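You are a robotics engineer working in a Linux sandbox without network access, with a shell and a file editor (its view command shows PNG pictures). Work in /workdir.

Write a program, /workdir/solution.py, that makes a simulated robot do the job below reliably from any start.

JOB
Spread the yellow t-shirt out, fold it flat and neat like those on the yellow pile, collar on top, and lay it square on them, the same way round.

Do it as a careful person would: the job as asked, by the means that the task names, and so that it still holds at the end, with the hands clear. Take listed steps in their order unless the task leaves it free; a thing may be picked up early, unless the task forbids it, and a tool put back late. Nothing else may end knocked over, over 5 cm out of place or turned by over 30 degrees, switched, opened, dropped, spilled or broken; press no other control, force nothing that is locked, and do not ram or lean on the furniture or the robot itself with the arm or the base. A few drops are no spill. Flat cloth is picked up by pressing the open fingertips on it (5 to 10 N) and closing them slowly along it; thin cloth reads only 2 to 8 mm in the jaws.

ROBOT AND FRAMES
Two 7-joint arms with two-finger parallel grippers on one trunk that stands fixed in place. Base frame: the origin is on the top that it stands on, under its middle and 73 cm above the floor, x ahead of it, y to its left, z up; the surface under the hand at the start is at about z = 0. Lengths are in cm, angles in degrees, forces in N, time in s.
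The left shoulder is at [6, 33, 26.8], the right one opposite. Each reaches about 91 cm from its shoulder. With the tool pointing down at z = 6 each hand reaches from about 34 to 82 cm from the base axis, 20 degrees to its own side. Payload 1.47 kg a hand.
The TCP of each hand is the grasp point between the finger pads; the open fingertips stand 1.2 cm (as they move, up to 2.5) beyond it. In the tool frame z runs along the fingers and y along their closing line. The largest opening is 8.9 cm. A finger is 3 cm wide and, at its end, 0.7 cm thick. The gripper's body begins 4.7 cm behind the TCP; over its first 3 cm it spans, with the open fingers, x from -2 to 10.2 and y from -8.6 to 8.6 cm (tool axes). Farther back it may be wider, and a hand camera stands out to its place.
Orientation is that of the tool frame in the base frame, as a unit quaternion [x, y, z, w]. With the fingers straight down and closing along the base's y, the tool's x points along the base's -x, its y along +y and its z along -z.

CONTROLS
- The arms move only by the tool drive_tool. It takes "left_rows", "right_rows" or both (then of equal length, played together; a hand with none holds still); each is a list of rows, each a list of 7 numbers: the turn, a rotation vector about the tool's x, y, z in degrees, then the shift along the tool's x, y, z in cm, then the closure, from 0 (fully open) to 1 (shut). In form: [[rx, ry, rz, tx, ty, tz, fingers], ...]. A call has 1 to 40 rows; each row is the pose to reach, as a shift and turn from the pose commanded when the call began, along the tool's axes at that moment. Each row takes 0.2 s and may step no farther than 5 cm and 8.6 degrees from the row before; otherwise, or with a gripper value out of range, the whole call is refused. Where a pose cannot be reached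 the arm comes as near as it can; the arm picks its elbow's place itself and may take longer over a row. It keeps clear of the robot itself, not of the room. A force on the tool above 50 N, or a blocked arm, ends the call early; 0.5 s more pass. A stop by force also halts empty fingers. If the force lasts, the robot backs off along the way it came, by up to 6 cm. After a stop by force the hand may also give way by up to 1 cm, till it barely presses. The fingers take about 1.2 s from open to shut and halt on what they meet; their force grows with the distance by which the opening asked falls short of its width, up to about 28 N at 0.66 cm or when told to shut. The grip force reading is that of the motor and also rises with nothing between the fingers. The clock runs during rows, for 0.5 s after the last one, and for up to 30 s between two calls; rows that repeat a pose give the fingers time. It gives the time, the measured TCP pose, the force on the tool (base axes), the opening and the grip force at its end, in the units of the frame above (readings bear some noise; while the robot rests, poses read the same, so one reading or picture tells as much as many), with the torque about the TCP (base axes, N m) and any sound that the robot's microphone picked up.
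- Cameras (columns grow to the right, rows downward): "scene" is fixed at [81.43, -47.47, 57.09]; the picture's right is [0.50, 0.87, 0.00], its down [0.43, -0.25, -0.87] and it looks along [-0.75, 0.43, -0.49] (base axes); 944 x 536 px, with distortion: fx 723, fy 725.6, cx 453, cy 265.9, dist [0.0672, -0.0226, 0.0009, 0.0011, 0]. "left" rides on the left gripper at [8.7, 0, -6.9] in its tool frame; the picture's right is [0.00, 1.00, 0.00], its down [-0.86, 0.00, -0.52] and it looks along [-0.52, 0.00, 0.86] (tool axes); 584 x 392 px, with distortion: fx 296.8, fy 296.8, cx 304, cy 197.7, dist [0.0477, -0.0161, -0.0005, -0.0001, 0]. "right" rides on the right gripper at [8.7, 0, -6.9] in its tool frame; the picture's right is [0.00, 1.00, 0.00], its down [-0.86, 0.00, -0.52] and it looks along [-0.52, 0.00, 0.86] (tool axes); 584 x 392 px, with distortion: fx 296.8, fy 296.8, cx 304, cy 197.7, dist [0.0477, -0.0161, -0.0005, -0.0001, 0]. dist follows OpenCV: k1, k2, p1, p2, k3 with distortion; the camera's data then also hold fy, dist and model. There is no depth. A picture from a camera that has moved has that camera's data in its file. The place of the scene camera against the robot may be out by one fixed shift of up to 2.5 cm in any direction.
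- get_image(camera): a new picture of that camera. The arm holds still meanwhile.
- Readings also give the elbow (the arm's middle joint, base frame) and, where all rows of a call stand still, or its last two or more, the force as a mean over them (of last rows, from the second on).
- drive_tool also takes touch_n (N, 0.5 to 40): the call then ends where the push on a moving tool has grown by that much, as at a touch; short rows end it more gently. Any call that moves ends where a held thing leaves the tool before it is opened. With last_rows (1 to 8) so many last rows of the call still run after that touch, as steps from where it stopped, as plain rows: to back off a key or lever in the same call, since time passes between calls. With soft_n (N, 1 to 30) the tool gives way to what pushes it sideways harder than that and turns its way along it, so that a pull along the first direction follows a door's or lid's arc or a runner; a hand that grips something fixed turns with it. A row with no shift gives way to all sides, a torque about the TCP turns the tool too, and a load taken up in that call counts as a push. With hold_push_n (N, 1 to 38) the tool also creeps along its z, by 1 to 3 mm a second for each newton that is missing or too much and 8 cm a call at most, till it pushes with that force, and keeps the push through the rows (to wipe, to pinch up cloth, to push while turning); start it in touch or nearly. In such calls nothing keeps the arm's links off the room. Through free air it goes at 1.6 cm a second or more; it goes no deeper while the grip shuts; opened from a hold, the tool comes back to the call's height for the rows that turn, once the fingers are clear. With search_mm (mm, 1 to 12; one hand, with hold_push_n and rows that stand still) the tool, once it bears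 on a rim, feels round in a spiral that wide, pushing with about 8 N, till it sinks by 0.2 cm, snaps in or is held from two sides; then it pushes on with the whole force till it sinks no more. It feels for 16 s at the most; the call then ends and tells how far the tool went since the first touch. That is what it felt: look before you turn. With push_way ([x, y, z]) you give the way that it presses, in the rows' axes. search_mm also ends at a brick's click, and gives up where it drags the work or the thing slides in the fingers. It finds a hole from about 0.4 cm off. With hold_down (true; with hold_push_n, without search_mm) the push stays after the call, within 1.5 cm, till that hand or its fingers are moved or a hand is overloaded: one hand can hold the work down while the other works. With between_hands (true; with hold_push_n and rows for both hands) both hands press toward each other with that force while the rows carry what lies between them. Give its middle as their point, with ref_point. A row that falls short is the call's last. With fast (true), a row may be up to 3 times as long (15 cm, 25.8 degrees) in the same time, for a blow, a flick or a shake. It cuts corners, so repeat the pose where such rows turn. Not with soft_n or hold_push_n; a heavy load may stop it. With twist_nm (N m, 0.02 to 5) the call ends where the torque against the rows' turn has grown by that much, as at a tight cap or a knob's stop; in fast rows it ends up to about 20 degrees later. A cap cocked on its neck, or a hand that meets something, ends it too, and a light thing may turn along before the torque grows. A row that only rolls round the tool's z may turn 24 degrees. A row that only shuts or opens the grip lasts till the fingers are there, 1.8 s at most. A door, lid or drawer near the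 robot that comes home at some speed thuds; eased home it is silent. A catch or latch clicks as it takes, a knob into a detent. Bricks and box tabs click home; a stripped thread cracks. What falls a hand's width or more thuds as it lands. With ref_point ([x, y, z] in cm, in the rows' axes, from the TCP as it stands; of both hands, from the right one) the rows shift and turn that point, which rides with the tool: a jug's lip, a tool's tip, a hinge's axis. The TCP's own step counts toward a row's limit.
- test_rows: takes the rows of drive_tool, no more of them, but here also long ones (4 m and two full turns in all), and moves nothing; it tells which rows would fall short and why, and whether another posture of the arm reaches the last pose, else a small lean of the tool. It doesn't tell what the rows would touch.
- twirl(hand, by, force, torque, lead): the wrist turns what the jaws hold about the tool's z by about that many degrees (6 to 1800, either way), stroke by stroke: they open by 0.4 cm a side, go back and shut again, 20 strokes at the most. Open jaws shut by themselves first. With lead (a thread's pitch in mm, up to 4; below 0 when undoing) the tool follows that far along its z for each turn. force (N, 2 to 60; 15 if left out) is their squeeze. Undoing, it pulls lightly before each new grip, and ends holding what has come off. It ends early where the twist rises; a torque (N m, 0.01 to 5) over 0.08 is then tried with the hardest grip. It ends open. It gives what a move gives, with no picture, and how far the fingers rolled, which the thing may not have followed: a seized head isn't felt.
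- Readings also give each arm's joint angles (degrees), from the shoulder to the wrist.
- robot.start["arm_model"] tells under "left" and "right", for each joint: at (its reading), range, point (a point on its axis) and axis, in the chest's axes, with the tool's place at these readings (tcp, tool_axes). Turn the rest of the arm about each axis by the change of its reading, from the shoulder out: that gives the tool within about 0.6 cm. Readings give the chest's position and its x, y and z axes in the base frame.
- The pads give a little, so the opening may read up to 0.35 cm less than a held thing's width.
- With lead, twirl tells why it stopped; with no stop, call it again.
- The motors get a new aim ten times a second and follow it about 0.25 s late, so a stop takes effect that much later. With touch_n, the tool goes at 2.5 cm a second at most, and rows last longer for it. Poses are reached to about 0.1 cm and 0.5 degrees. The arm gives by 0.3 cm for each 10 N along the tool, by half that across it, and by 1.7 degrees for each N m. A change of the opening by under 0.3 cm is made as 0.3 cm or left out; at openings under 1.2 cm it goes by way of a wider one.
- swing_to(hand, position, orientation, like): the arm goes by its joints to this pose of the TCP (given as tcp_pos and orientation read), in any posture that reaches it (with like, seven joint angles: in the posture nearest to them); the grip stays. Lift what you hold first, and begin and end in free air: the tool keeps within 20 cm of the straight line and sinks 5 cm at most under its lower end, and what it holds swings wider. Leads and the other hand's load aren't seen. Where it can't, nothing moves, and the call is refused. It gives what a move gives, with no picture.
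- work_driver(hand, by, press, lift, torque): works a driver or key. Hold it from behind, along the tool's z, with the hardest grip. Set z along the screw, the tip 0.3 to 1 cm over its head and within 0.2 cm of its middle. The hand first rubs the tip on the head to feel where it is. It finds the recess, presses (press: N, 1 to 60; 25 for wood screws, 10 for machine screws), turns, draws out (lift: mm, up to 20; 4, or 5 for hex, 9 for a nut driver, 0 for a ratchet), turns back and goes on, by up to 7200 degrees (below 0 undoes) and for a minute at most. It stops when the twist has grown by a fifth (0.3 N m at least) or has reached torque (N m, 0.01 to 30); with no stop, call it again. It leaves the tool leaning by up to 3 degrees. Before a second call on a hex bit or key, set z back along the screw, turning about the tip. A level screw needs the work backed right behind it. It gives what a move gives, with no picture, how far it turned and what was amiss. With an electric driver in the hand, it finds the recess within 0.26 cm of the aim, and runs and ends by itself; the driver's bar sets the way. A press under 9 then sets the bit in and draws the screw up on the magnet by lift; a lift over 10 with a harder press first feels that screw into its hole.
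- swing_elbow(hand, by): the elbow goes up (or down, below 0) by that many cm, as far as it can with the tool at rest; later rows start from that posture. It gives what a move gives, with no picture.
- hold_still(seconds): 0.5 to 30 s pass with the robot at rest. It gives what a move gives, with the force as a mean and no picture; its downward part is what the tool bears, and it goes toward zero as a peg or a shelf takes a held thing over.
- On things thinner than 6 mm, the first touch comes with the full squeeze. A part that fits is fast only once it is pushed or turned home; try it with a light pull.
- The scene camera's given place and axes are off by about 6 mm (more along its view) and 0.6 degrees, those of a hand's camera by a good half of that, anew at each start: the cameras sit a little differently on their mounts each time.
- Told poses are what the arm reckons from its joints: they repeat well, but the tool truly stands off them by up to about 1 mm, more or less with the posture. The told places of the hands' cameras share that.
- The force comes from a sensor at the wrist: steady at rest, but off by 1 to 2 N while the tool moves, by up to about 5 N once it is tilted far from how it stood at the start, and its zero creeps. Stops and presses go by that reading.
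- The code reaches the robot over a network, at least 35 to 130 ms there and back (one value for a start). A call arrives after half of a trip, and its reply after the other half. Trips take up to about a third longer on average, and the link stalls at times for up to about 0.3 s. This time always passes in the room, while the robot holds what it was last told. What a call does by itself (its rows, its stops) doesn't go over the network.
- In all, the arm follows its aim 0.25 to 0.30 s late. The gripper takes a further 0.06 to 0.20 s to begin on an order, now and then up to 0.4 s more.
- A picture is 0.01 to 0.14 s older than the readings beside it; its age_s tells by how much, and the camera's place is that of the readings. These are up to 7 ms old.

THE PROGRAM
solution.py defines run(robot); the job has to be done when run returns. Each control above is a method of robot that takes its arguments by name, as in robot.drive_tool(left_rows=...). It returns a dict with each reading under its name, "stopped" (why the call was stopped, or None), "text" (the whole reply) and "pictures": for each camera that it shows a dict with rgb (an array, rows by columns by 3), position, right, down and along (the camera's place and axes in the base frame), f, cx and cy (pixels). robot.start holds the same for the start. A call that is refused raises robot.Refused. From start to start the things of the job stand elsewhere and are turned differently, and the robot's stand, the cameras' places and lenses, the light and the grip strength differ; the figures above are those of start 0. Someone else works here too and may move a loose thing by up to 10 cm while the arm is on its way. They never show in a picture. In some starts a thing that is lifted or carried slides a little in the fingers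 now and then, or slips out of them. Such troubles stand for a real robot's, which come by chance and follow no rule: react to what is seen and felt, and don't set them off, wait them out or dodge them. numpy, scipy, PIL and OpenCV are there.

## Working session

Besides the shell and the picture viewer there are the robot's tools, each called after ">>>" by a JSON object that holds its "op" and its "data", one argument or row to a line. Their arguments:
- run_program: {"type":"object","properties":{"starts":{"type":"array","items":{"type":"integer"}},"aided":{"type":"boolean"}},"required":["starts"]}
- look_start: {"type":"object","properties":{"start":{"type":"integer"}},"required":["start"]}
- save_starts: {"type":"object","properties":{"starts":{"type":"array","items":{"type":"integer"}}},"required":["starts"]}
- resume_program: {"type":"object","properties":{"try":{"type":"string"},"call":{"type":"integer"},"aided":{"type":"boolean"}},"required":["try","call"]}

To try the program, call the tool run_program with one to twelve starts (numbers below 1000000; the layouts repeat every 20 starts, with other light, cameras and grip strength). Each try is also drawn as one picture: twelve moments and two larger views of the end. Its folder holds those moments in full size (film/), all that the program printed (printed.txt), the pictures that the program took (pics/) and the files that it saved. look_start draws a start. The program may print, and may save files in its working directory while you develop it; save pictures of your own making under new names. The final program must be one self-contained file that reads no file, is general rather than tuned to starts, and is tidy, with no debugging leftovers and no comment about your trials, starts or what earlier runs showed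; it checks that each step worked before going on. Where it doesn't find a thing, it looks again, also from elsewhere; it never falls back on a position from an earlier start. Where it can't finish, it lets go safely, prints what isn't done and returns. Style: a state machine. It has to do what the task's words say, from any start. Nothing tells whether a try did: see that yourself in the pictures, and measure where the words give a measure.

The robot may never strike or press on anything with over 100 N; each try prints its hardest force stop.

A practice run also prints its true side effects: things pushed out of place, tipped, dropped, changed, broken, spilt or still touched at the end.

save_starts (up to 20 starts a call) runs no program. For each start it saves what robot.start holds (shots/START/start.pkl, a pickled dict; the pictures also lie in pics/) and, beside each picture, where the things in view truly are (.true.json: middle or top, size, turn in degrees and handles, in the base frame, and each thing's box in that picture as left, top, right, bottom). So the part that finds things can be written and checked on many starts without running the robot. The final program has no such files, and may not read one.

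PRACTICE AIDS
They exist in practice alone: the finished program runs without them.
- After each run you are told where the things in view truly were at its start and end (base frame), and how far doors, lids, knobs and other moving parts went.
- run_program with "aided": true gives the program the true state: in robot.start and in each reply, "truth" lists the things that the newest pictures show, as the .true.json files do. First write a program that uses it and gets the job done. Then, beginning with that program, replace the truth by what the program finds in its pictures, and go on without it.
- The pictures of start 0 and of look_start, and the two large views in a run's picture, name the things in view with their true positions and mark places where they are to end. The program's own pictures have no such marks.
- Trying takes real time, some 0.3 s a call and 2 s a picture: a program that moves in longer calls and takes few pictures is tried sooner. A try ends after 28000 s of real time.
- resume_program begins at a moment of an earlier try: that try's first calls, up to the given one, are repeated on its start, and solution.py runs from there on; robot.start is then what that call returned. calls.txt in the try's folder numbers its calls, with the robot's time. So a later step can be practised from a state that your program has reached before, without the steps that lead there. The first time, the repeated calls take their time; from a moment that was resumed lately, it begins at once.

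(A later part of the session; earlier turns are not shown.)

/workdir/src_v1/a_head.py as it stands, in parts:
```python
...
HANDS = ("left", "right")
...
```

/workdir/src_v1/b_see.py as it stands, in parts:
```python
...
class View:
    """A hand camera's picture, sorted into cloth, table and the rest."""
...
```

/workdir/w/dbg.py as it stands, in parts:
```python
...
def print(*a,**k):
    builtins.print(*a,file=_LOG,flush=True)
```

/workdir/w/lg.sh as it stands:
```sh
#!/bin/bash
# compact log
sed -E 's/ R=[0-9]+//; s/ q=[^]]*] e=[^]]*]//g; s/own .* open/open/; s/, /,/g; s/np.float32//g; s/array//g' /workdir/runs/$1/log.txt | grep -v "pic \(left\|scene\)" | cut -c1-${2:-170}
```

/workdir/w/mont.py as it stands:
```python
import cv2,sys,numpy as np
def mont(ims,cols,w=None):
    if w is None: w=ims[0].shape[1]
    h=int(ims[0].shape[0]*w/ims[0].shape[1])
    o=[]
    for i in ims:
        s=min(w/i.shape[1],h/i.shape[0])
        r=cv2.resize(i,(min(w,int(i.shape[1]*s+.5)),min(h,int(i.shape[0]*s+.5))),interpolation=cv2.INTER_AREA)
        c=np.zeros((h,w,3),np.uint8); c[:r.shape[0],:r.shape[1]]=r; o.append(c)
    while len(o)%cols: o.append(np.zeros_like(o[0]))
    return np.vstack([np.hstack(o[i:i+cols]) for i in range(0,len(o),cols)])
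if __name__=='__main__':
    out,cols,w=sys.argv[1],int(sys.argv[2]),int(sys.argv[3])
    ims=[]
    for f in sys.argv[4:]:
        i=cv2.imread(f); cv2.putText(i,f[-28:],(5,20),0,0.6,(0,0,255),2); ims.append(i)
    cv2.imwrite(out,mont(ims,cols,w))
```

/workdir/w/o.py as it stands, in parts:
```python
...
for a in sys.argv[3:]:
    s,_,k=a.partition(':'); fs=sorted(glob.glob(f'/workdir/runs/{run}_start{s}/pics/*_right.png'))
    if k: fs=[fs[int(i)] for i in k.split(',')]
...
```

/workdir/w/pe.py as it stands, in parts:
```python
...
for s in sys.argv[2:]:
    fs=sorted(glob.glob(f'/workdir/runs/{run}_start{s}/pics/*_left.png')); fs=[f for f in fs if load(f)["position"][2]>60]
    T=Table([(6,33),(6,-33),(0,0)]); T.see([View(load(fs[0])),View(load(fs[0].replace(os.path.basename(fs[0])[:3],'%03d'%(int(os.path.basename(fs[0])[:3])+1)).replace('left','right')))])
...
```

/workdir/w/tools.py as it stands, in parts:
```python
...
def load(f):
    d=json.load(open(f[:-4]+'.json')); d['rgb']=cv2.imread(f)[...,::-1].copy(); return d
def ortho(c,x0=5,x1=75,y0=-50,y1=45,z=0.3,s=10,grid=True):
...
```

View /workdir/w/m.png

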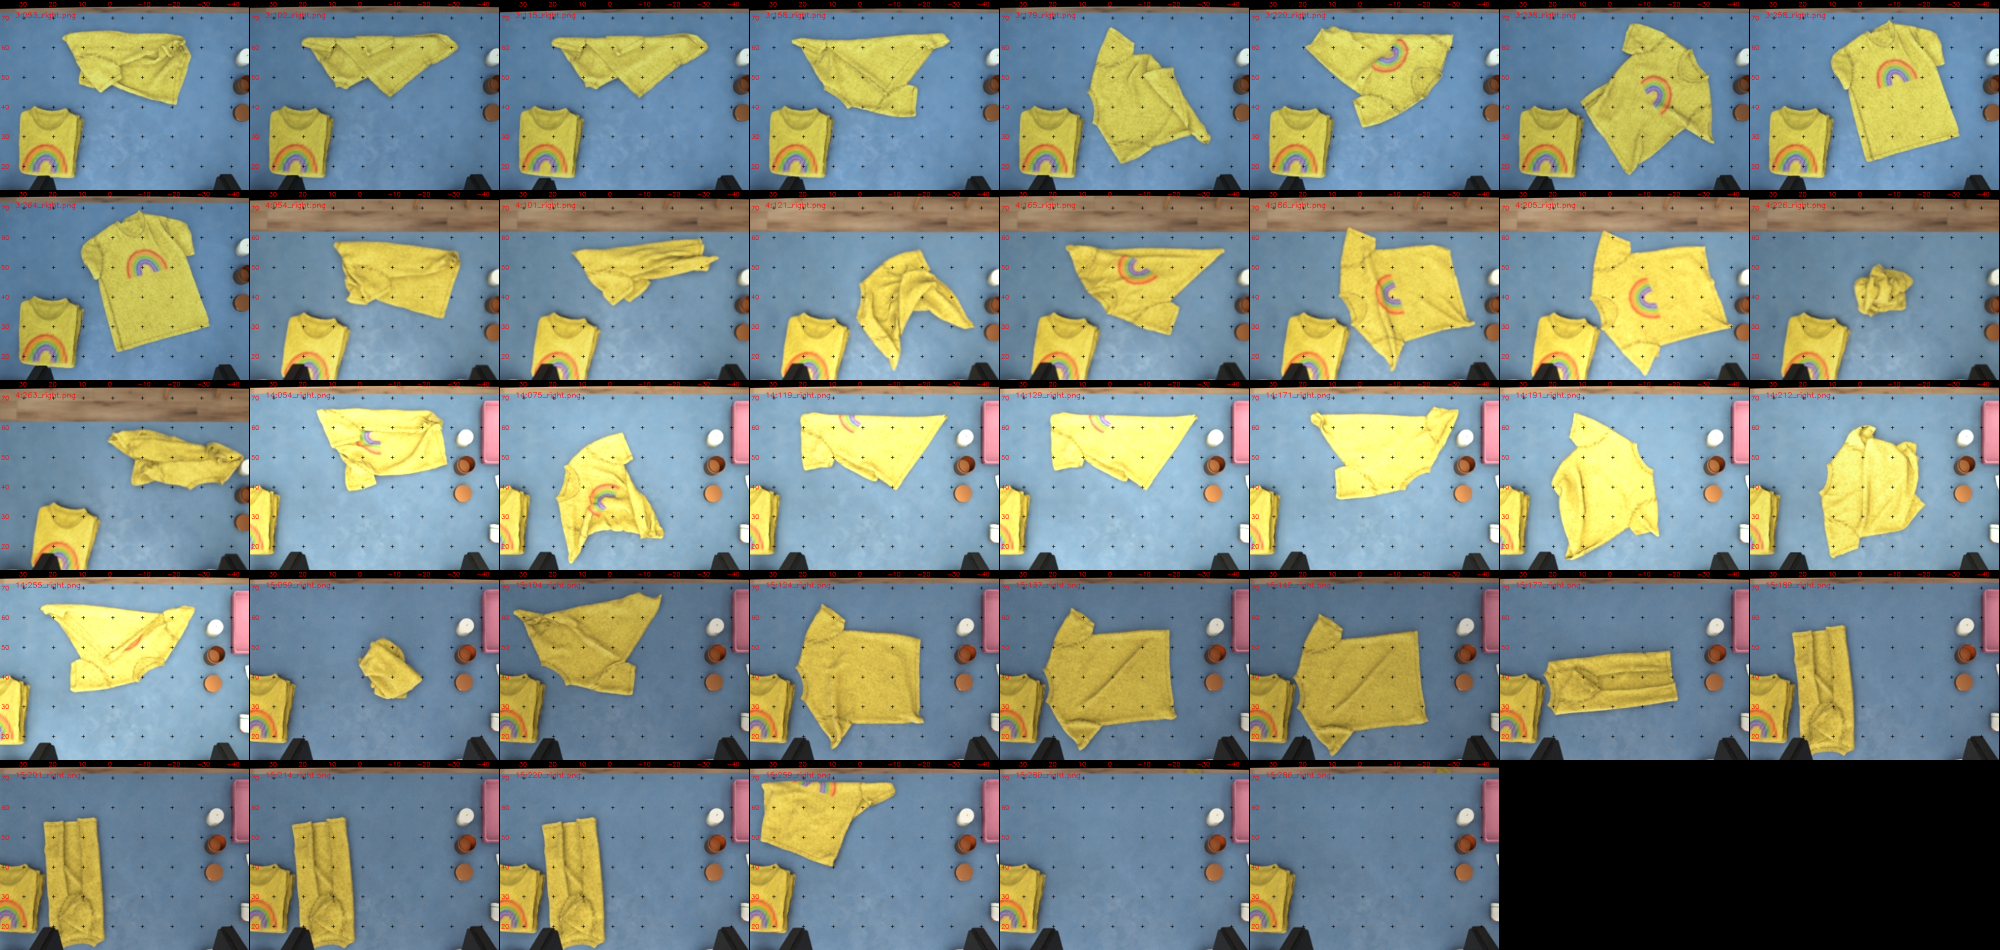

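```bash
cd /workdir; for s in 0 2 5 6; do echo == $s; w/lg.sh 021_start$s 150 | sed -n '/>> stack/,/>> inspect_pile/p' | sed -E 's/F\[([^,]*),([^,]*),([^]]*)\]/F\3/g'; done
```

```text
== 0
>> stack t=364
  #168 swing0 t=371.2 |l [62.77,-2.32,15.26] F0.3 w8.87 |r [27.12,-7.99,55.58] F-0.4 w8.87
  #169 swing0 t=373.4 |l [62.82,-2.32,15.31] F-0.1 w8.87 |r [61.13,-15.95,15.21] F-0.5 w8.87
  #170 drive1 t=374.6 |l [62.82,-2.32,15.3] F0.0 w4.55 |r [61.1,-15.96,15.36] F-0.2 w4.47
  #171 drive2 t=375.8 |l [62.56,-2.45,5.94] F-0.3 w4.55 |r [60.59,-15.93,5.98] F-0.2 w4.47
  #172 drive3 t=377.0 |l [62.7,-2.53,2.89] F4.0 w4.55 |r [60.74,-15.9,2.76] F4.8 w4.52
  #173 drive1 t=378.5 |l [62.68,-2.6,3.05] F6.3 w0.32 |r [60.88,-15.75,3.12] F8.4 w0.64
  #174 drive13 t=381.8 |l [46.98,-0.35,27.01] F-0.5 w0.29 |r [45.04,-13.77,26.89] F-0.5 w0.61
  #175 drive22 t=386.8 |l [21.76,32.27,25.77] F0.6 w0.29 |r [24.04,18.49,25.98] F-0.7 w0.61
  #176 drive17 t=390.8 |l [37.65,34.89,8.69] F0.7 w0.29 |r [39.67,20.78,8.86] F-0.3 w0.61
  #177 drive1 t=392.1 |l [37.68,34.86,9.0] F0.6 w2.99 |r [39.76,20.71,9.13] F-0.1 w2.99
  #178 drive9 t=394.4 |l [41.53,35.57,12.16] F0.0 w2.99 |r [43.66,21.75,12.2] F-0.3 w2.99
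  #179 drive2 t=395.5 |l [40.9,35.43,17.65] F-0.3 w2.99 |r [43.06,21.52,17.62] F0.1 w2.99
>> inspect_pile t=396
== 2
>> stack t=385
  #156 swing0 t=391.9 |l [61.21,-2.01,15.28] F-0.2 w8.87 |r [27.22,-8.04,55.61] F0.2 w8.87
  #157 swing0 t=394.1 |l [61.22,-2.01,15.3] F0.1 w8.87 |r [60.13,-15.59,15.21] F-0.2 w8.87
  #158 drive1 t=395.5 |l [61.22,-1.9,15.35] F0.0 w4.52 |r [60.15,-15.58,15.35] F0.2 w4.52
  #159 drive2 t=396.6 |l [60.89,-1.98,6.07] F0.3 w4.52 |r [59.62,-15.54,5.98] F0.1 w4.52
  #160 drive3 t=397.8 |l [60.97,-2.02,2.74] F4.7 w4.56 |r [59.88,-15.52,2.79] F4.8 w4.56
  #161 drive1 t=400.2 |l [60.99,-2.15,3.02] F7.5 w0.82 |r [59.88,-15.38,3.03] F8.3 w0.61
  #162 drive13 t=403.6 |l [45.58,0.02,26.89] F0.1 w0.71 |r [43.44,-13.29,26.82] F0.0 w0.44
  #163 drive21 t=408.4 |l [18.41,28.02,26.05] F-0.2 w0.68 |r [23.79,15.08,26.08] F-0.4 w0.44
  #164 drive18 t=412.8 |l [33.34,33.91,8.62] F0.0 w0.68 |r [38.45,20.69,8.73] F0.1 w0.44
  #165 drive1 t=414.1 |l [33.37,33.89,8.98] F-0.1 w2.99 |r [38.47,20.67,9.05] F0.0 w3.03
  #166 drive9 t=416.5 |l [37.03,35.41,12.16] F-0.1 w2.99 |r [42.32,22.57,12.23] F0.2 w3.03
  #167 drive2 t=417.5 |l [36.43,35.12,17.64] F0.0 w2.99 |r [41.64,22.26,17.61] F-0.6 w3.03
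>> inspect_pile t=418
== 5
>> stack t=496
  #214 swing0 t=502.6 |l [61.82,-2.61,15.23] F-0.4 w8.86 |r [27.12,-7.99,55.58] F0.6 w8.89
  #215 swing0 t=505.7 |l [61.87,-2.59,15.32] F0.2 w8.86 |r [60.34,-16.24,15.25] F0.0 w8.89
  #216 drive1 t=507.1 |l [61.85,-2.57,15.27] F0.4 w4.46 |r [60.26,-16.23,15.33] F0.5 w4.57
  #217 drive2 t=508.2 |l [61.68,-2.67,6.07] F0.0 w4.46 |r [59.93,-16.18,6.0] F0.3 w4.57
  #218 drive3 t=509.5 |l [61.69,-2.73,2.81] F4.8 w4.54 |r [59.9,-16.13,2.77] F4.4 w4.57
  #219 drive1 t=511.1 |l [61.8,-2.78,3.23] F10.0 w0.61 |r [60.01,-15.99,3.12] F10.0 w0.72
  #220 drive13 t=515.1 |l [46.33,0.37,26.79] F-0.4 w0.5 |r [43.69,-13.14,26.73] F-0.2 w0.65
  #221 drive21 t=520.0 |l [21.26,32.42,26.06] F-0.5 w0.47 |r [20.66,18.46,26.07] F0.1 w0.65
  #222 drive18 t=524.2 |l [37.77,31.82,8.64] F-0.2 w0.47 |r [37.05,17.76,8.62] F0.4 w0.65
  #223 drive1 t=525.6 |l [37.75,31.82,9.0] F-0.4 w2.99 |r [37.05,17.73,8.97] F0.3 w3.02
  #224 drive9 t=528.0 |l [41.76,31.62,12.11] F0.3 w2.99 |r [41.09,17.59,12.15] F0.3 w3.02
  #225 drive2 t=529.2 |l [40.98,31.78,17.68] F0.1 w2.99 |r [40.3,17.66,17.66] F0.5 w3.02
>> give_up t=529
  #226 drive1 t=530.2 |l [40.98,31.67,17.69] F0.5 w4.0 |r [40.31,17.66,17.67] F0.3 w4.03
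  #227 swing0 t=538.1 |l [27.13,26.01,55.57] F1.1 w4.0 |r [40.31,17.65,17.66] F0.4 w4.03
  #228 swing0 t=540.9 |l [27.12,26.01,55.57] F1.2 w4.0 |r [27.14,-8.01,55.61] F1.0 w4.03
  #229 drive1 t=542.2 |l [27.12,26.01,55.6] F1.1 w8.89 |r [27.1,-8.0,55.56] F0.5 w8.89
  #231 pic right open 0.27 top 8.0
Not done: the folded t-shirt is not on the pile.
== 6
>> stack t=442
  #179 swing0 t=448.5 |l [62.4,-2.6,15.35] F-0.1 w8.89 |r [27.17,-7.97,55.58] F0.1 w8.89
  #180 swing0 t=450.7 |l [62.37,-2.63,15.32] F-0.5 w8.89 |r [62.56,-16.37,15.19] F-0.1 w8.89
  #181 drive1 t=452.0 |l [62.36,-2.64,15.3] F-0.2 w4.44 |r [62.63,-16.37,15.34] F-0.1 w4.51
  #182 drive2 t=453.1 |l [62.11,-2.72,5.98] F-0.2 w4.44 |r [62.06,-16.39,6.01] F0.3 w4.51
  #183 drive3 t=454.3 |l [62.18,-2.8,2.83] F4.4 w4.48 |r [62.25,-16.3,2.81] F4.9 w4.55
  #184 drive1 t=456.2 |l [62.21,-2.94,3.27] F9.6 w0.53 |r [62.26,-16.15,3.18] F10.2 w0.53
  #185 drive13 t=459.6 |l [46.2,-2.1,26.68] F-0.5 w0.45 |r [45.69,-15.73,26.92] F-0.4 w0.49
  #186 drive22 t=464.6 |l [23.28,31.8,26.01] F0.2 w0.38 |r [20.88,18.19,25.9] F-0.1 w0.49
  #187 drive18 t=468.7 |l [39.8,28.82,8.74] F0.4 w0.38 |r [37.03,15.08,8.8] F-0.1 w0.49
  #188 drive1 t=470.0 |l [39.77,28.83,9.0] F0.2 w3.01 |r [37.06,15.07,9.04] F0.1 w2.97
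  #189 drive9 t=472.5 |l [43.76,28.11,12.21] F-0.5 w3.01 |r [40.98,14.29,12.22] F0.1 w2.97
  #190 drive2 t=473.6 |l [42.95,28.2,17.67] F-0.3 w3.01 |r [40.31,14.47,17.69] F0.5 w2.97
>> inspect_pile t=474
```

```bash
cd /workdir; for s in 0 1 3 4 5 10 13 14 15; do echo == $s; grep -B2 "^Setback: \(a move\|the right\|the left\)" runs/021_start$s/log.txt | sed -E 's/ R=[0-9]+//; s/, /,/g; s/F\[([^,]*),([^,]*),([^]]*)\]/F\3/g; s/ e=[^]]*]//g' | cut -c1-420 | grep -v "^--" | head -9; done
```

```text
== 0
  #108 drive2 t=237.1 |l [68.81,-0.18,5.75] F-1.2 w3.45 q=[28,76,-2,24,4,84,117] |r [59.23,-27.82,5.96] F-0.4 w3.39 q=[-2,28,9,108,-5,48,98]
  #109 drive3 t=237.9 |l [68.86,-0.21,5.92] F0.0 w3.45 q=[28,76,-2,24,4,83,117] |r [59.16,-27.8,3.71] F0.4 w3.39 q=[-2,30,8,109,-5,45,98] left hand out of reach,approached as far as the arm can: row 1 (row 1: the arm is stretched; short by 2.1 cm and 1.0 degrees)
Setback: a move was cut short: out of reach
== 1
>> lay_out t=399
  #163 drive15 t=401.2 |l [37.28,-0.69,33.12] F-0.1 w0.29 q=[5,46,90,77,126,-95,-175] |r [49.04,-28.53,32.23] F0.2 w0.31 q=[-17,-15,20,118,6,71,81] left hand out of reach,approached as far as the arm can: row 9 (row 9: joint 6,7 at its end (1 is at the shoulder); short by 1.9 cm and 0.0 degrees) stops so far: 1
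Setback: a move was cut short: out of reach
  #168 drive1 t=410.7 |l [38.67,-3.59,39.4] F0.2 w4.01 q=[46,34,9,40,172,-95,-172] |r [36.03,-51.94,37.21] F-0.1 w8.88 q=[-49,-24,13,116,5,88,-18] stops so far: 1
  #169 drive2 t=411.5 |l [38.65,-3.59,39.49] F0.0 w4.01 q=[46,35,9,39,172,-95,-172] |r [36.03,-51.94,37.21] F0.1 w8.88 q=[-49,-24,13,116,5,88,-18] left hand out of reach,approached as far as the arm can: row 1 (row 1: joint 6 at its end (1 is at the shoulder); short by 2.9 cm and 0.0 degrees) stops so far: 1
Setback: a move was cut short: out of reach
== 3
  #80 swing0 t=194.3 |l [45.36,-8.99,15.13] F-2.2 w8.84 q=[36,25,12,97,-6,59,49] |r [48.37,-12.39,39.34] F-7.9 w8.88 q=[22,-6,10,99,-11,81,64] the left wrist leant on something,up to 22 N stops so far: 1 stopped (left hand): the arm was blocked (arm near the other arm); the commanded pose is now the measured one
  #81 drive3 t=195.0 |l [45.6,-9.03,15.65] F0.6 w7.24 q=[36,25,12,97,-6,59,49] |r [48.23,-12.0,40.55] F0.8 w8.88 q=[22,-7,10,98,-11,81,64] right hand out of reach,approached as far as the arm can: row 1 (row 1: the arm would meet the other arm; short by 9.4 cm and 12.0 degrees) stops so far: 2 stopped in row 1 (left hand): the arm was blocked (hand on the other arm); the commanded pose is now the measured one
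Setback: a move was cut short: stopped in row 1 (left hand): the arm was blocked (hand on the other arm); the commanded pose is now the measured one
== 4
  #174 drive13 t=449.1 |l [46.64,1.86,53.23] F-0.2 w0.12 q=[24,12,19,54,-5,103,-36] |r [58.32,-27.03,49.25] F-0.3 w0.24 q=[-1,13,9,58,-2,101,84]
  #175 drive26 t=450.9 |l [60.58,7.9,50.43] F-0.2 w0.0 q=[15,18,14,55,-5,86,-49] |r [72.11,-21.17,46.26] F-0.6 w0.24 q=[4,23,10,59,-5,71,88] stopped in row 5 (left hand): the held thing left the tool; the commanded pose is now the measured one
Setback: a move was cut short: stopped in row 5 (left hand): the held thing left the tool; the commanded pose is now the measured one
== 5
  #147 drive2 t=356.7 |l [66.51,-4.19,6.0] F0.2 w3.35 q=[37,78,-32,22,33,86,112] |r [55.38,-32.08,5.9] F0.0 w3.35 q=[-10,22,11,119,-5,44,97]
  #148 drive3 t=357.7 |l [66.51,-4.18,6.01] F0.3 w3.35 q=[37,78,-32,22,33,86,112] |r [55.38,-32.09,3.67] F-0.1 w3.35 q=[-9,24,10,119,-6,41,98] left hand out of reach,approached as far as the arm can: row 1 (row 1: the arm is stretched; short by 2.5 cm and 1.0 degrees)
Setback: a move was cut short: out of reach
== 10
  #169 drive3 t=444.7 |l [65.54,-7.51,8.18] F-0.3 w3.4 q=[32,75,7,23,-5,83,-62] |r [57.42,-28.77,5.87] F-0.4 w3.4 q=[-4,25,9,113,-4,46,104] left hand out of reach,approached as far as the arm can: row 3 (row 3: the arm is stretched; short by 2.2 cm and 3.0 degrees)
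  #170 drive3 t=445.7 |l [65.46,-7.51,7.72] F-0.3 w3.4 q=[32,74,7,24,-5,83,-62] |r [57.39,-28.69,3.69] F-0.2 w3.4 q=[-3,27,8,114,-5,43,104] left hand out of reach,approached as far as the arm can: row 1 (row 1: the arm is stretched; short by 4.1 cm and 3.0 degrees)
Setback: a move was cut short: out of reach
  #181 drive2 t=474.0 |l [65.71,-7.15,8.29] F-0.6 w3.44 q=[32,77,10,18,-8,85,-62] |r [57.67,-28.99,5.99] F0.2 w3.36 q=[-4,25,9,113,-4,46,104] left hand out of reach,approached as far as the arm can: row 2 (row 2: the arm is stretched; short by 2.4 cm and 3.0 degrees)
  #182 drive3 t=474.9 |l [65.64,-7.11,7.66] F-0.3 w3.44 q=[31,73,10,26,-8,82,-62] |r [57.67,-29.02,3.58] F0.0 w3.36 q=[-4,28,8,113,-4,43,104] left hand out of reach,approached as far as the arm can: row 1 (row 1: the arm is stretched; short by 4.1 cm and 3.0 degrees)
Setback: a move was cut short: out of reach
  #193 drive2 t=502.3 |l [65.81,-6.98,8.16] F-0.6 w3.36 q=[31,74,9,24,-7,83,-62] |r [57.41,-28.81,5.94] F-0.2 w3.44 q=[-4,25,9,114,-4,46,104] left hand out of reach,approached as far as the arm can: row 2 (row 2: the arm is stretched; short by 2.2 cm and 3.0 degrees)
  #194 drive3 t=503.3 |l [65.77,-6.92,7.42] F-0.6 w3.36 q=[31,74,10,25,-7,82,-62] |r [57.44,-28.68,3.63] F-0.1 w3.44 q=[-4,27,9,114,-5,43,105] left hand out of reach,approached as far as the arm can: row 1 (row 1: the arm is stretched; short by 3.8 cm and 3.0 degrees)
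Setback: a move was cut short: out of reach
== 13
  #44 swing0 t=110.2 |l [43.66,-19.98,15.27] F-0.7 w8.87 q=[47,40,12,72,-8,68,73] |r [35.67,-5.65,51.44] F-8.1 w8.87 q=[41,-21,12,98,-21,88,59] stops so far: 1 stopped (left hand): the arm was blocked (arm near the other arm); the commanded pose is now the measured one
  #45 drive5 t=112.2 |l [43.47,-20.25,15.51] F-0.6 w6.88 q=[19,59,66,70,-52,82,92] |r [37.42,-8.11,49.0] F-1.8 w6.88 q=[40,-24,8,104,-18,83,56] right hand out of reach,approached as far as the arm can: row 2 (row 2: the arm would meet the other arm; short by 10.3 cm and 8.0 degrees) stops so far: 2 stopped in row 3 (left hand): the arm was blocked (arm near the other arm); the commanded pose is now the measured one
Setback: a move was cut short: stopped in row 3 (left hand): the arm was blocked (arm near the other arm); the commanded pose is now the measured one
== 14
  #95 swing0 t=237.1 |l [40.91,-10.43,15.42] F0.4 w8.88 q=[40,22,13,102,-6,58,62] |r [47.44,-7.75,40.65] F12.0 w8.88 q=[23,-1,14,91,-13,86,52] the left wrist leant on something,up to 54 N stops so far: 1,the hardest at 50 N stopped (right hand): the force on the tool passed its limit at 50 N (the readings are from after the stop) (hand on the other arm); the commanded pose is now the measured one
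  #96 drive4 t=238.5 |l [40.93,-10.39,15.33] F-0.4 w7.69 q=[40,22,13,102,-6,58,62] |r [48.13,-8.26,38.48] F-3.5 w7.69 q=[23,0,14,92,-12,85,53] right hand out of reach,approached as far as the arm can: row 1 (row 1: the arm would meet the other arm; short by 4.2 cm and 7.0 degrees) the left wrist leant on something,up to 13 N stops so far: 2,the hardest at 50 N stopped in row 2 (left hand): the arm was blocked (arm ne
Setback: a move was cut short: stopped in row 2 (left hand): the arm was blocked (arm near the other arm); the commanded pose is now the measured one
== 15
  #32 drive12 t=77.0 |l [35.94,14.33,44.19] F-0.4 w0.44 q=[14,-20,14,101,5,99,117] |r [35.88,-21.86,44.32] F-0.2 w0.4 q=[29,-26,-5,106,-3,100,113]
  #33 drive25 t=80.9 |l [36.06,21.19,44.11] F-0.3 w0.44 q=[11,-25,7,106,3,100,108] |r [35.91,-28.62,44.35] F0.3 w0.0 q=[26,-30,-11,108,-6,101,105] stopped in row 18 (right hand): the held thing left the tool; the commanded pose is now the measured one
Setback: the right hand holds no cloth
  #226 drive14 t=503.9 |l [56.9,35.16,51.18] F0.1 w0.29 q=[3,9,-6,60,1,101,-60] |r [72.53,8.76,50.1] F-0.4 w0.36 q=[24,32,14,57,-12,36,94]
  #227 drive26 t=505.4 |l [64.94,40.82,49.26] F-0.1 w0.29 q=[-1,14,-8,63,2,83,-65] |r [78.11,12.44,48.53] F-0.8 w0.36 q=[29,54,12,28,-13,33,92] right hand out of reach,approached as far as the arm can: row 3 (row 3: the arm is stretched; short by 3.5 cm and 4.0 degrees)
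Setback: a move was cut short: out of reach
```

```bash
cd /workdir; cat > w/dg.py <<'EOF'
from tools import *
import re
# pictures following a given state, with the true corners drawn:  dg.py RUN STATE COLS starts...
run,state,cols=sys.argv[1],sys.argv[2],int(sys.argv[3]); ims=[]
for s in sys.argv[4:]:
    d=f'/workdir/runs/{run}_start{s}'; fs=sorted(glob.glob(d+'/pics/*_right.png'))[1:]; k=-1; want=False
    for l in open(d+'/log.txt'):
        if l.startswith('>> '+state): want=True
        if ' pic right' in l:
            k+=1; p=load(fs[k])
            if want and p['position'][2]>60:
                want=False; x0,x1,y0,y1=[float(v) for v in os.environ.get('BOX','28,72,-40,25').split(',')]
                im=ortho(View(p),x0,x1,y0,y1,0.3,8,False)
                m=re.search(r'own (\[\[.*\]\]) neck (\[.*?\])',l)
                if m:
                    for i,c in enumerate(eval(m[1])+[eval(m[2])]):
                        q=(int((y1-c[1])*8),int((x1-c[0])*8)); cv2.circle(im,q,4,(0,0,255),-1); cv2.putText(im,'HHSSN'[i],(q[0]+4,q[1]-4),0,.6,(0,0,160),2)
                cv2.putText(im,f'{s}:{os.path.basename(fs[k])[:3]}',(5,im.shape[0]-8),0,.7,(255,255,255),2); ims.append(im)
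cv2.imwrite('/workdir/w/m.png',mont(ims,cols,int(os.environ.get('W',380))))
EOF
python3 w/dg.py 021 lay_diagonal 5 0 1 2 3 4 5 6 8 10 13 14 15
```

```text
(no output)
```

View /workdir/w/m.png

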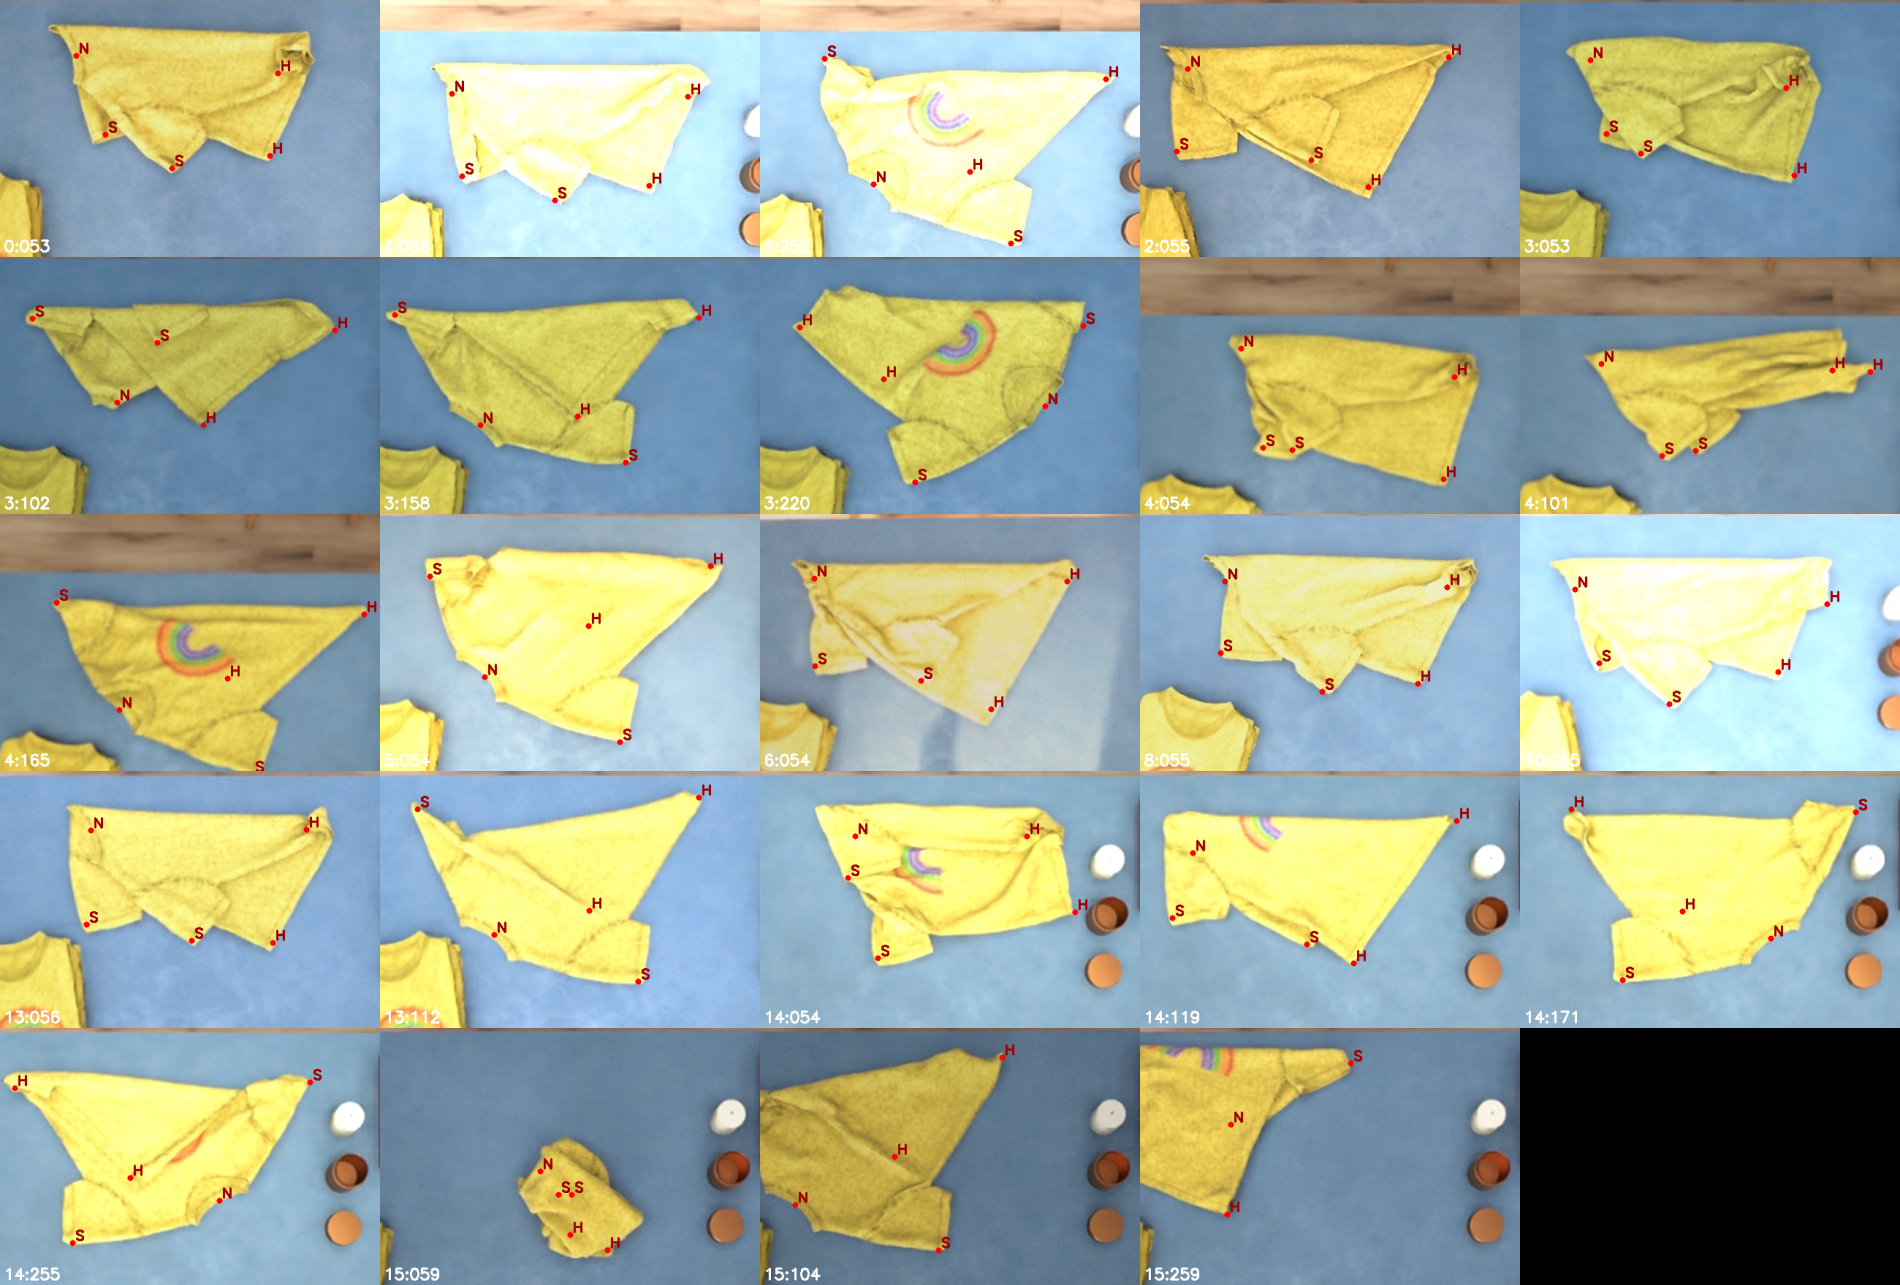

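```bash
cd /workdir; cat > w/tr.py <<'EOF'
from tools import *
import re
run,cols=sys.argv[1],int(sys.argv[2]); ims=[]
for s in sys.argv[3:]:
    s,_,n=s.partition(':'); n=int(n or 99)
    d=f'/workdir/runs/{run}_start{s}'; fs={h:sorted(glob.glob(d+f'/pics/*_{h}.png'))[1:] for h in HANDS}; k={h:-1 for h in HANDS}; c0=0
    for l in open(d+'/log.txt'):
        m=re.search(r' pic (left|right)',l)
        if m:
            h=m[1]; k[h]+=1; p=load(fs[h][k[h]])
            if p['position'][2]<60 and c0<n:
                c0+=1; x0,x1,y0,y1=36,72,-40,40
                im=ortho(View(p),x0,x1,y0,y1,0.3,7,False)
                m=re.search(r'own (\[\[.*\]\]) neck (\[.*?\])',l)
                if m:
                    for i,c in enumerate(eval(m[1])+[eval(m[2])]):
                        q=(int((y1-c[1])*7),int((x1-c[0])*7)); cv2.circle(im,q,4,(0,0,255),-1); cv2.putText(im,'HHSSN'[i],(q[0]+4,q[1]-4),0,.6,(0,0,160),2)
                cv2.putText(im,f'{s}:{os.path.basename(fs[h][k[h]])[:5]}',(5,im.shape[0]-8),0,.7,(255,255,255),2); ims.append(im)
cv2.imwrite('/workdir/w/m.png',mont(ims,cols,int(os.environ.get('W',450))))
EOF
python3 w/tr.py 021 4 0:2 1:2 2:2 5:2 6:2 8:2 3:6 4:6 13:4 14:4 15:4
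```

```text
(no output)
```

View /workdir/w/m.png

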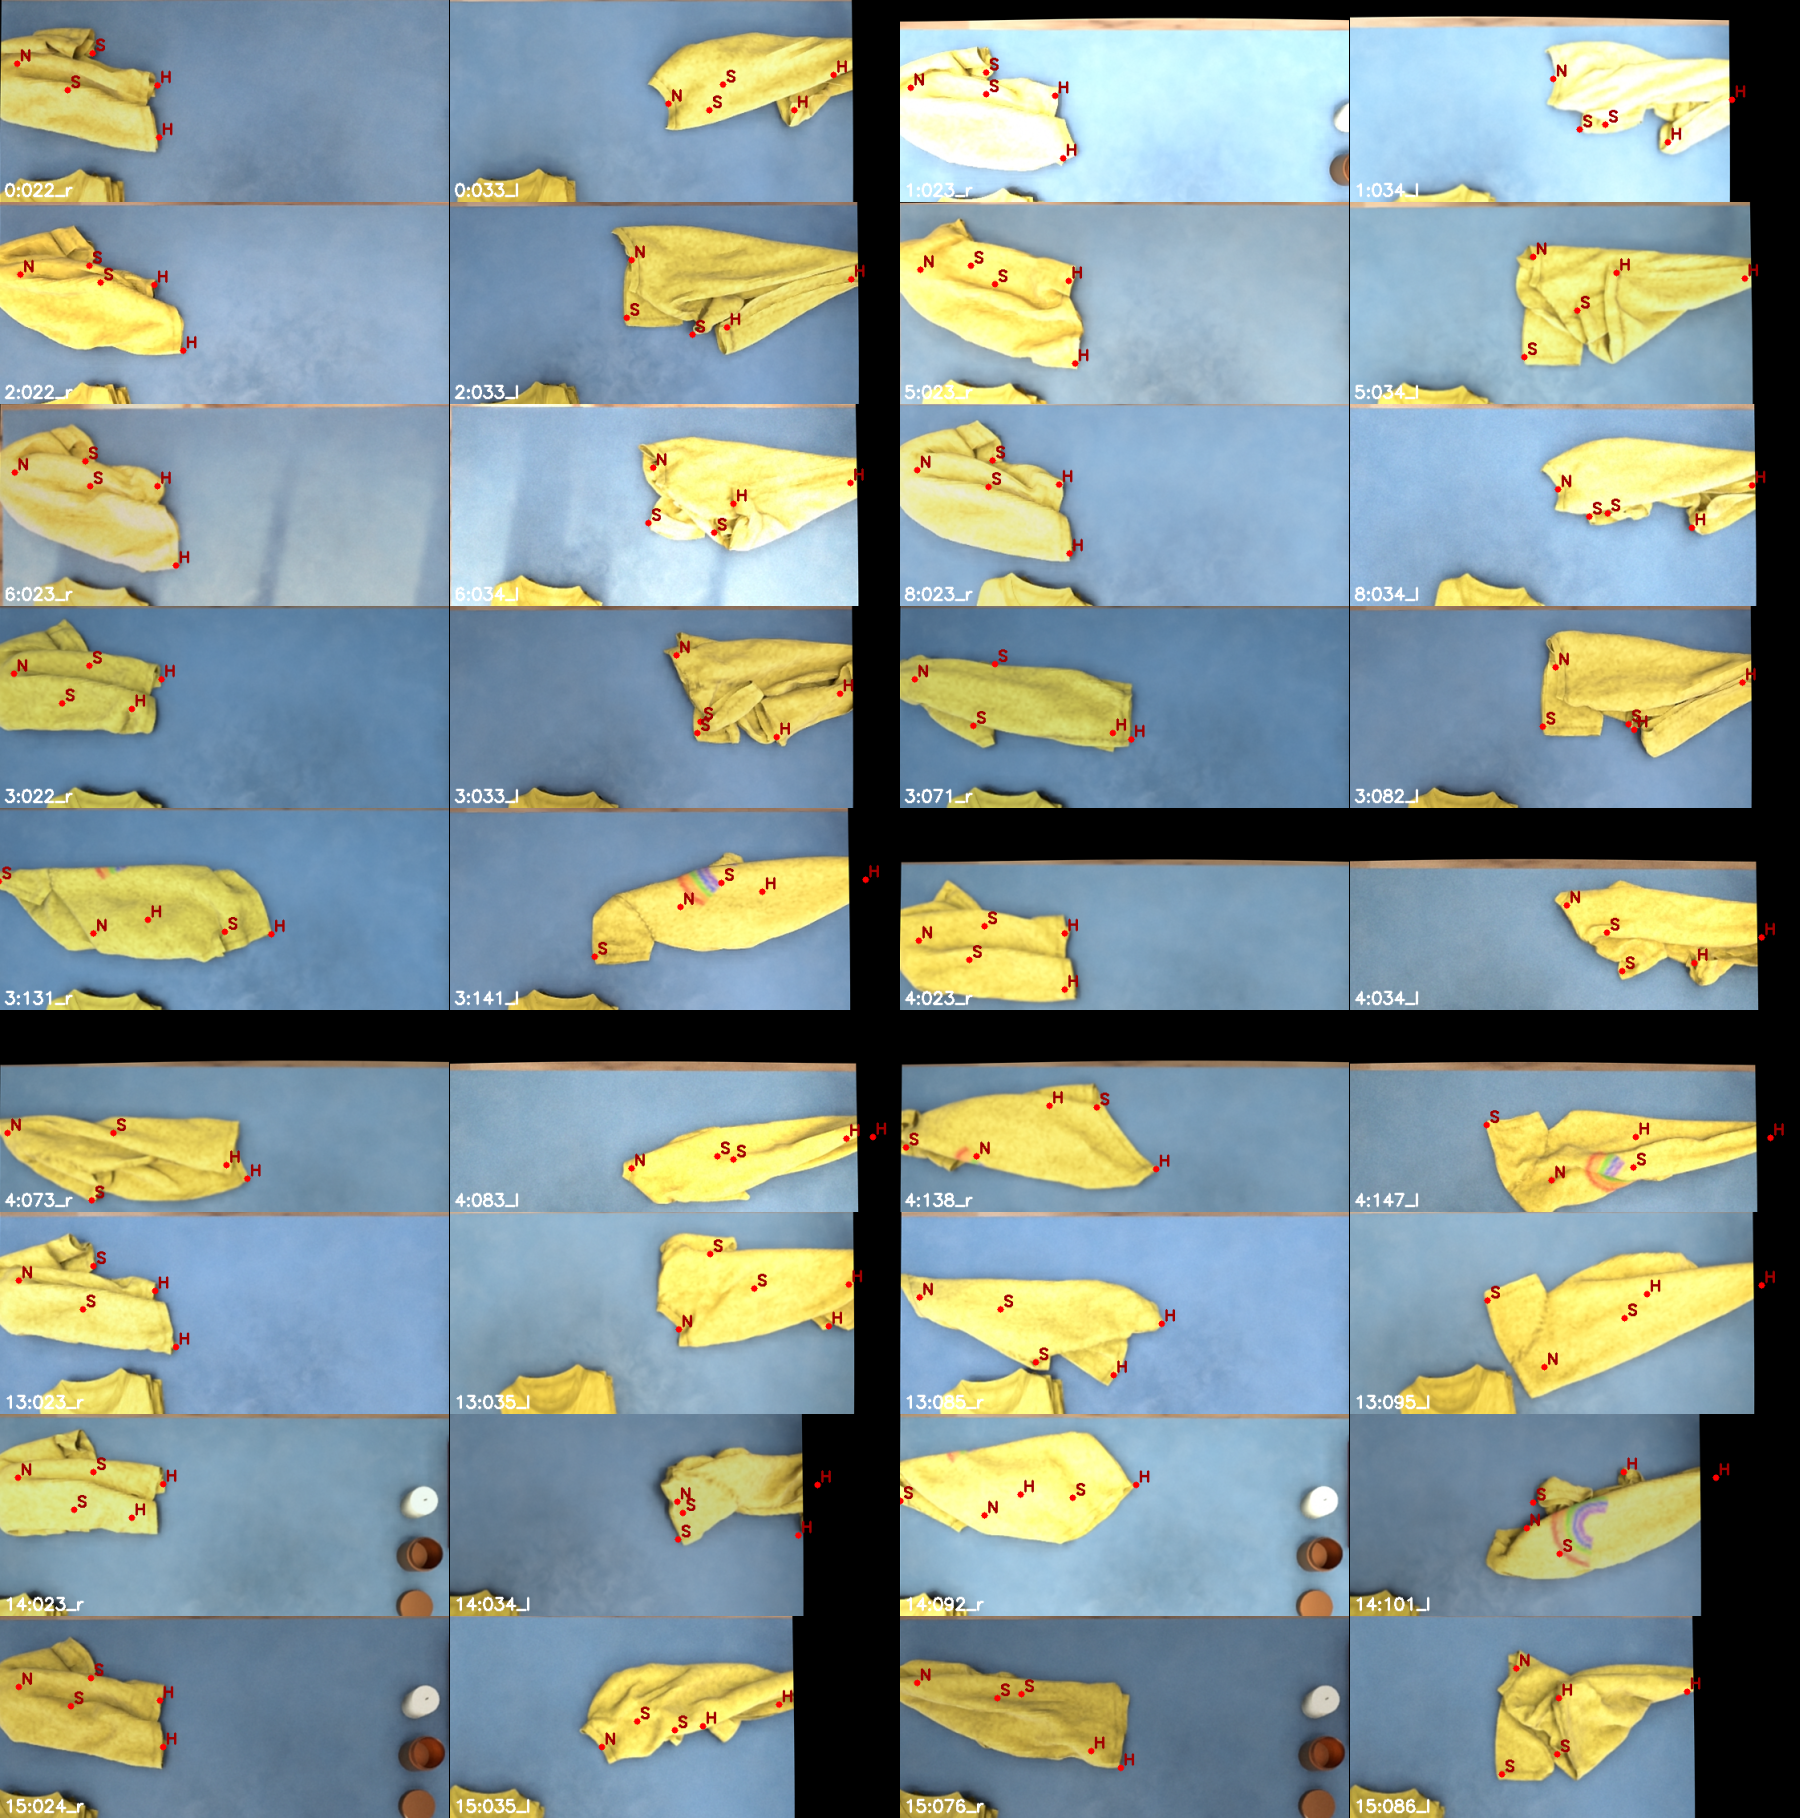

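```bash
cd /workdir; sed -n '/>> take_edge t=378/,/>> recover t=401/p' runs/021_start1/log.txt | sed -E 's/ R=[0-9]+//; s/, /,/g; s/F\[([^,]*),([^,]*),([^]]*)\]/F\3/g' | cut -c1-230; python3 - <<'EOF'
import pickle,numpy as np
np.set_printoptions(precision=1,suppress=True,linewidth=200)
s=pickle.load(open('/workdir/shots/0/start.pkl','rb'))
m=s['arm_model']['left']
for k,v in m.items(): print(k,np.array(v).round(2).tolist())
EOF
```

```text
>> take_edge t=378
  #157 swing0 t=390.7 |l [38.26,15.66,49.93] F-1.0 w8.88 q=[41,-18,13,101,138,-69,-131] e=[2,35,56] |r [27.09,-7.96,55.62] F-0.7 w8.83 q=[47,-31,14,98,-20,95,55] e=[-2,-40,54] stops so far: 1 stopped (left hand): the arm was block
  #158 swing0 t=392.8 |l [38.12,15.64,50.14] F0.0 w8.88 q=[41,-18,13,101,138,-69,-131] e=[2,35,56] |r [36.59,-35.35,15.42] F0.1 w8.83 q=[-17,-30,12,158,10,49,63] e=[-4,-29,55] stops so far: 1
  #159 drive5 t=394.4 |l [21.53,-8.37,15.45] F0.2 w3.41 q=[43,33,44,94,151,-65,-161] e=[18,17,49] |r [36.58,-35.18,15.44] F0.0 w3.43 q=[-17,-31,12,159,10,48,64] e=[-4,-29,55] stops so far: 1
  #160 drive2 t=395.5 |l [21.82,-8.47,5.84] F0.1 w3.41 q=[43,42,43,100,141,-54,-153] e=[20,15,46] |r [36.72,-35.2,5.93] F0.2 w3.43 q=[-17,-13,14,164,11,25,63] e=[5,-31,57] stops so far: 1
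  #161 drive3 t=397.2 |l [21.8,-8.41,2.6] F3.8 w3.41 q=[44,45,41,101,138,-51,-150] e=[20,14,45] |r [36.89,-35.26,2.62] F5.4 w3.31 q=[-18,-4,15,165,9,16,65] e=[9,-33,56] stops so far: 1
  #162 drive1 t=398.8 |l [21.9,-8.44,2.66] F4.1 w0.29 q=[45,45,41,101,138,-51,-150] e=[20,14,45] |r [37.01,-35.28,2.7] F5.8 w0.36 q=[-18,-4,15,165,9,16,65] e=[9,-33,56] stops so far: 1
>> lay_out t=399
  #163 drive15 t=401.2 |l [37.28,-0.69,33.12] F-0.1 w0.29 q=[5,46,90,77,126,-95,-175] e=[26,26,47] |r [49.04,-28.53,32.23] F0.2 w0.31 q=[-17,-15,20,118,6,71,81] e=[4,-30,56] left hand out of reach,approached as far as the arm can:
Setback: a move was cut short: out of reach
>> recover t=401
at [35.46, 12.33, 7.45, 92.61, -1.53, 75.21, -137.01]
range [[-175.0, 175.0], [-116.0, 118.0], [-175.0, 175.0], [-3.0, 181.0], [-175.0, 175.0], [-95.0, 178.0], [-175.0, 175.0]]
point [[6.0, 33.0, 0.0], [6.0, 33.0, 0.0], [11.1, 29.37, 28.63], [14.84, 25.86, 27.52], [40.59, 2.02, 26.23], [40.59, 2.02, 26.23], [46.12, -3.19, 16.53]]
axis [[0.0, 0.0, -1.0], [0.58, 0.81, 0.0], [-0.17, 0.12, -0.98], [0.68, 0.73, -0.03], [-0.7, 0.66, 0.26], [0.68, 0.73, -0.0], [0.0, 0.0, 1.0]]Traceback (most recent call last):
  File "<stdin>", line 5, in <module>
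numpy._core._exceptions._UFuncOutputCastingError: Cannot cast ufunc 'multiply' output from dtype('float64') to dtype('bool') with casting rule 'same_kind'
```

```bash
cd /workdir; sed -n '/>> smooth t=363/,/>> lay_out t=399/p' runs/021_start1/log.txt | sed -E 's/ R=[0-9]+//; s/, /,/g; s/F\[([^,]*),([^,]*),([^]]*)\]/F\3/g' | cut -c1-400 | head -12; grep -h -o "stopped[^;]*\|the [a-z]* [a-z]* leant[^.]*N" runs/021_start*/log.txt | sed -E 's/row [0-9]+/row/; s/[0-9.]+ N/N/g' | sort | uniq -c | sort -rn | head -20;  python3 - <<'EOF'
import pickle,numpy as np
s=pickle.load(open('/workdir/shots/0/start.pkl','rb'))
m=s['arm_model']['left']
for k,v in m.items(): print(k,v) if k not in('at','range','point','axis') else 0
EOF
```

```text
>> smooth t=363
  #147 swing0 t=367.8 |l [27.11,25.95,55.59] F0.0 w8.88 q=[26,-25,5,83,167,-94,-154] e=[-1,36,56] |r [48.27,-27.32,15.38] F0.1 w8.83 q=[-1,-2,9,133,0,50,54] e=[10,-32,56]
  #148 drive1 t=369.1 |l [27.09,25.97,55.59] F-0.2 w8.88 q=[26,-25,5,83,167,-94,-154] e=[-1,36,56] |r [48.22,-27.27,15.48] F0.1 w1.01 q=[-1,-3,9,133,0,49,55] e=[10,-32,56]
  #149 drive4 t=370.5 |l [27.09,25.97,55.59] F-0.2 w8.88 q=[26,-25,5,83,167,-94,-154] e=[-1,36,56] |r [48.32,-27.25,2.8] F3.8 w0.0 q=[0,14,8,138,-4,28,58] e=[18,-32,54]
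  #150 drive11 t=373.3 |l [27.09,25.97,55.59] F-0.1 w8.88 q=[26,-25,5,83,167,-94,-154] e=[-1,36,56] |r [55.43,-27.78,2.83] F3.2 w0.0 q=[-1,24,7,122,-4,34,56] e=[23,-33,52]
  #151 drive3 t=374.6 |l [27.1,25.96,55.59] F-0.1 w8.88 q=[26,-25,5,83,167,-94,-154] e=[-1,36,56] |r [55.42,-27.79,14.96] F0.2 w0.0 q=[-2,10,8,118,-1,52,54] e=[16,-33,55]
>> inspect_spread t=375
  #152 swing0 t=375.6 |l [27.09,25.97,55.59] F-0.2 w8.88 q=[26,-25,5,83,167,-94,-154] e=[-1,36,56] |r [55.41,-27.77,14.92] F-0.1 w0.0 q=[-2,10,8,118,-1,52,54] e=[16,-33,55]
  #153 swing0 t=377.4 |l [27.07,25.95,55.59] F-0.2 w8.88 q=[26,-25,5,83,167,-94,-154] e=[-1,36,56] |r [27.09,-8.06,55.59] F-0.8 w0.0 q=[47,-31,13,98,-20,96,55] e=[-2,-40,54]
  #154 drive1 t=378.1 |l [27.12,26.08,55.61] F0.0 w8.88 q=[26,-25,4,83,167,-94,-154] e=[-1,36,56] |r [27.09,-7.93,55.57] F-0.6 w3.79 q=[47,-31,14,98,-20,95,55] e=[-2,-40,54]
  #155 pic left own [[36.9,-36.8,1.1],[56.2,-24.3,0.2],[66.3,1.4,0.8],[20.5,-6.3,0.6]] neck [41.5,7.8,0.2] open 0.92 top 2.4
  #156 pic right own [[36.9,-36.8,1.1],[56.2,-24.3,0.2],[66.3,1.4,0.8],[20.5,-6.3,0.6]] neck [41.5,7.8,0.2] open 0.92 top 2.4
     12 stopped in row (right hand): the force on the tool changed by as much as was asked
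     12 stopped in row (left hand): the force on the tool changed by as much as was asked
      4 the left wrist leant on something, up to N
      4 stopped in row (left hand): the arm was blocked (arm near the other arm)
      3 stopped (left hand): the arm was blocked (arm near the other arm)
      2 stopped in row (left hand): the held thing left the tool
      2 stopped in row (left hand): the arm was blocked (hand on the other arm)
      1 the left wrist leant on something, up to N stops so far: 2, the hardest at N
      1 the left wrist leant on something, up to N stops so far: 1, the hardest at N stopped (right hand): the force on the tool passed its limit at N
      1 stopped in row (right hand): the held thing left the tool
      1 stopped (left hand): the force on the tool passed its limit at N (the readings are from after the stop)
slides [False, False, False, False, False, False, False]
tcp [46.09, -3.2, 1.55]
tool_axes [[-1.0, 0.0026, 0.0018], [0.0026, 1.0, -0.0008], [-0.0019, -0.0008, -1.0]]
```

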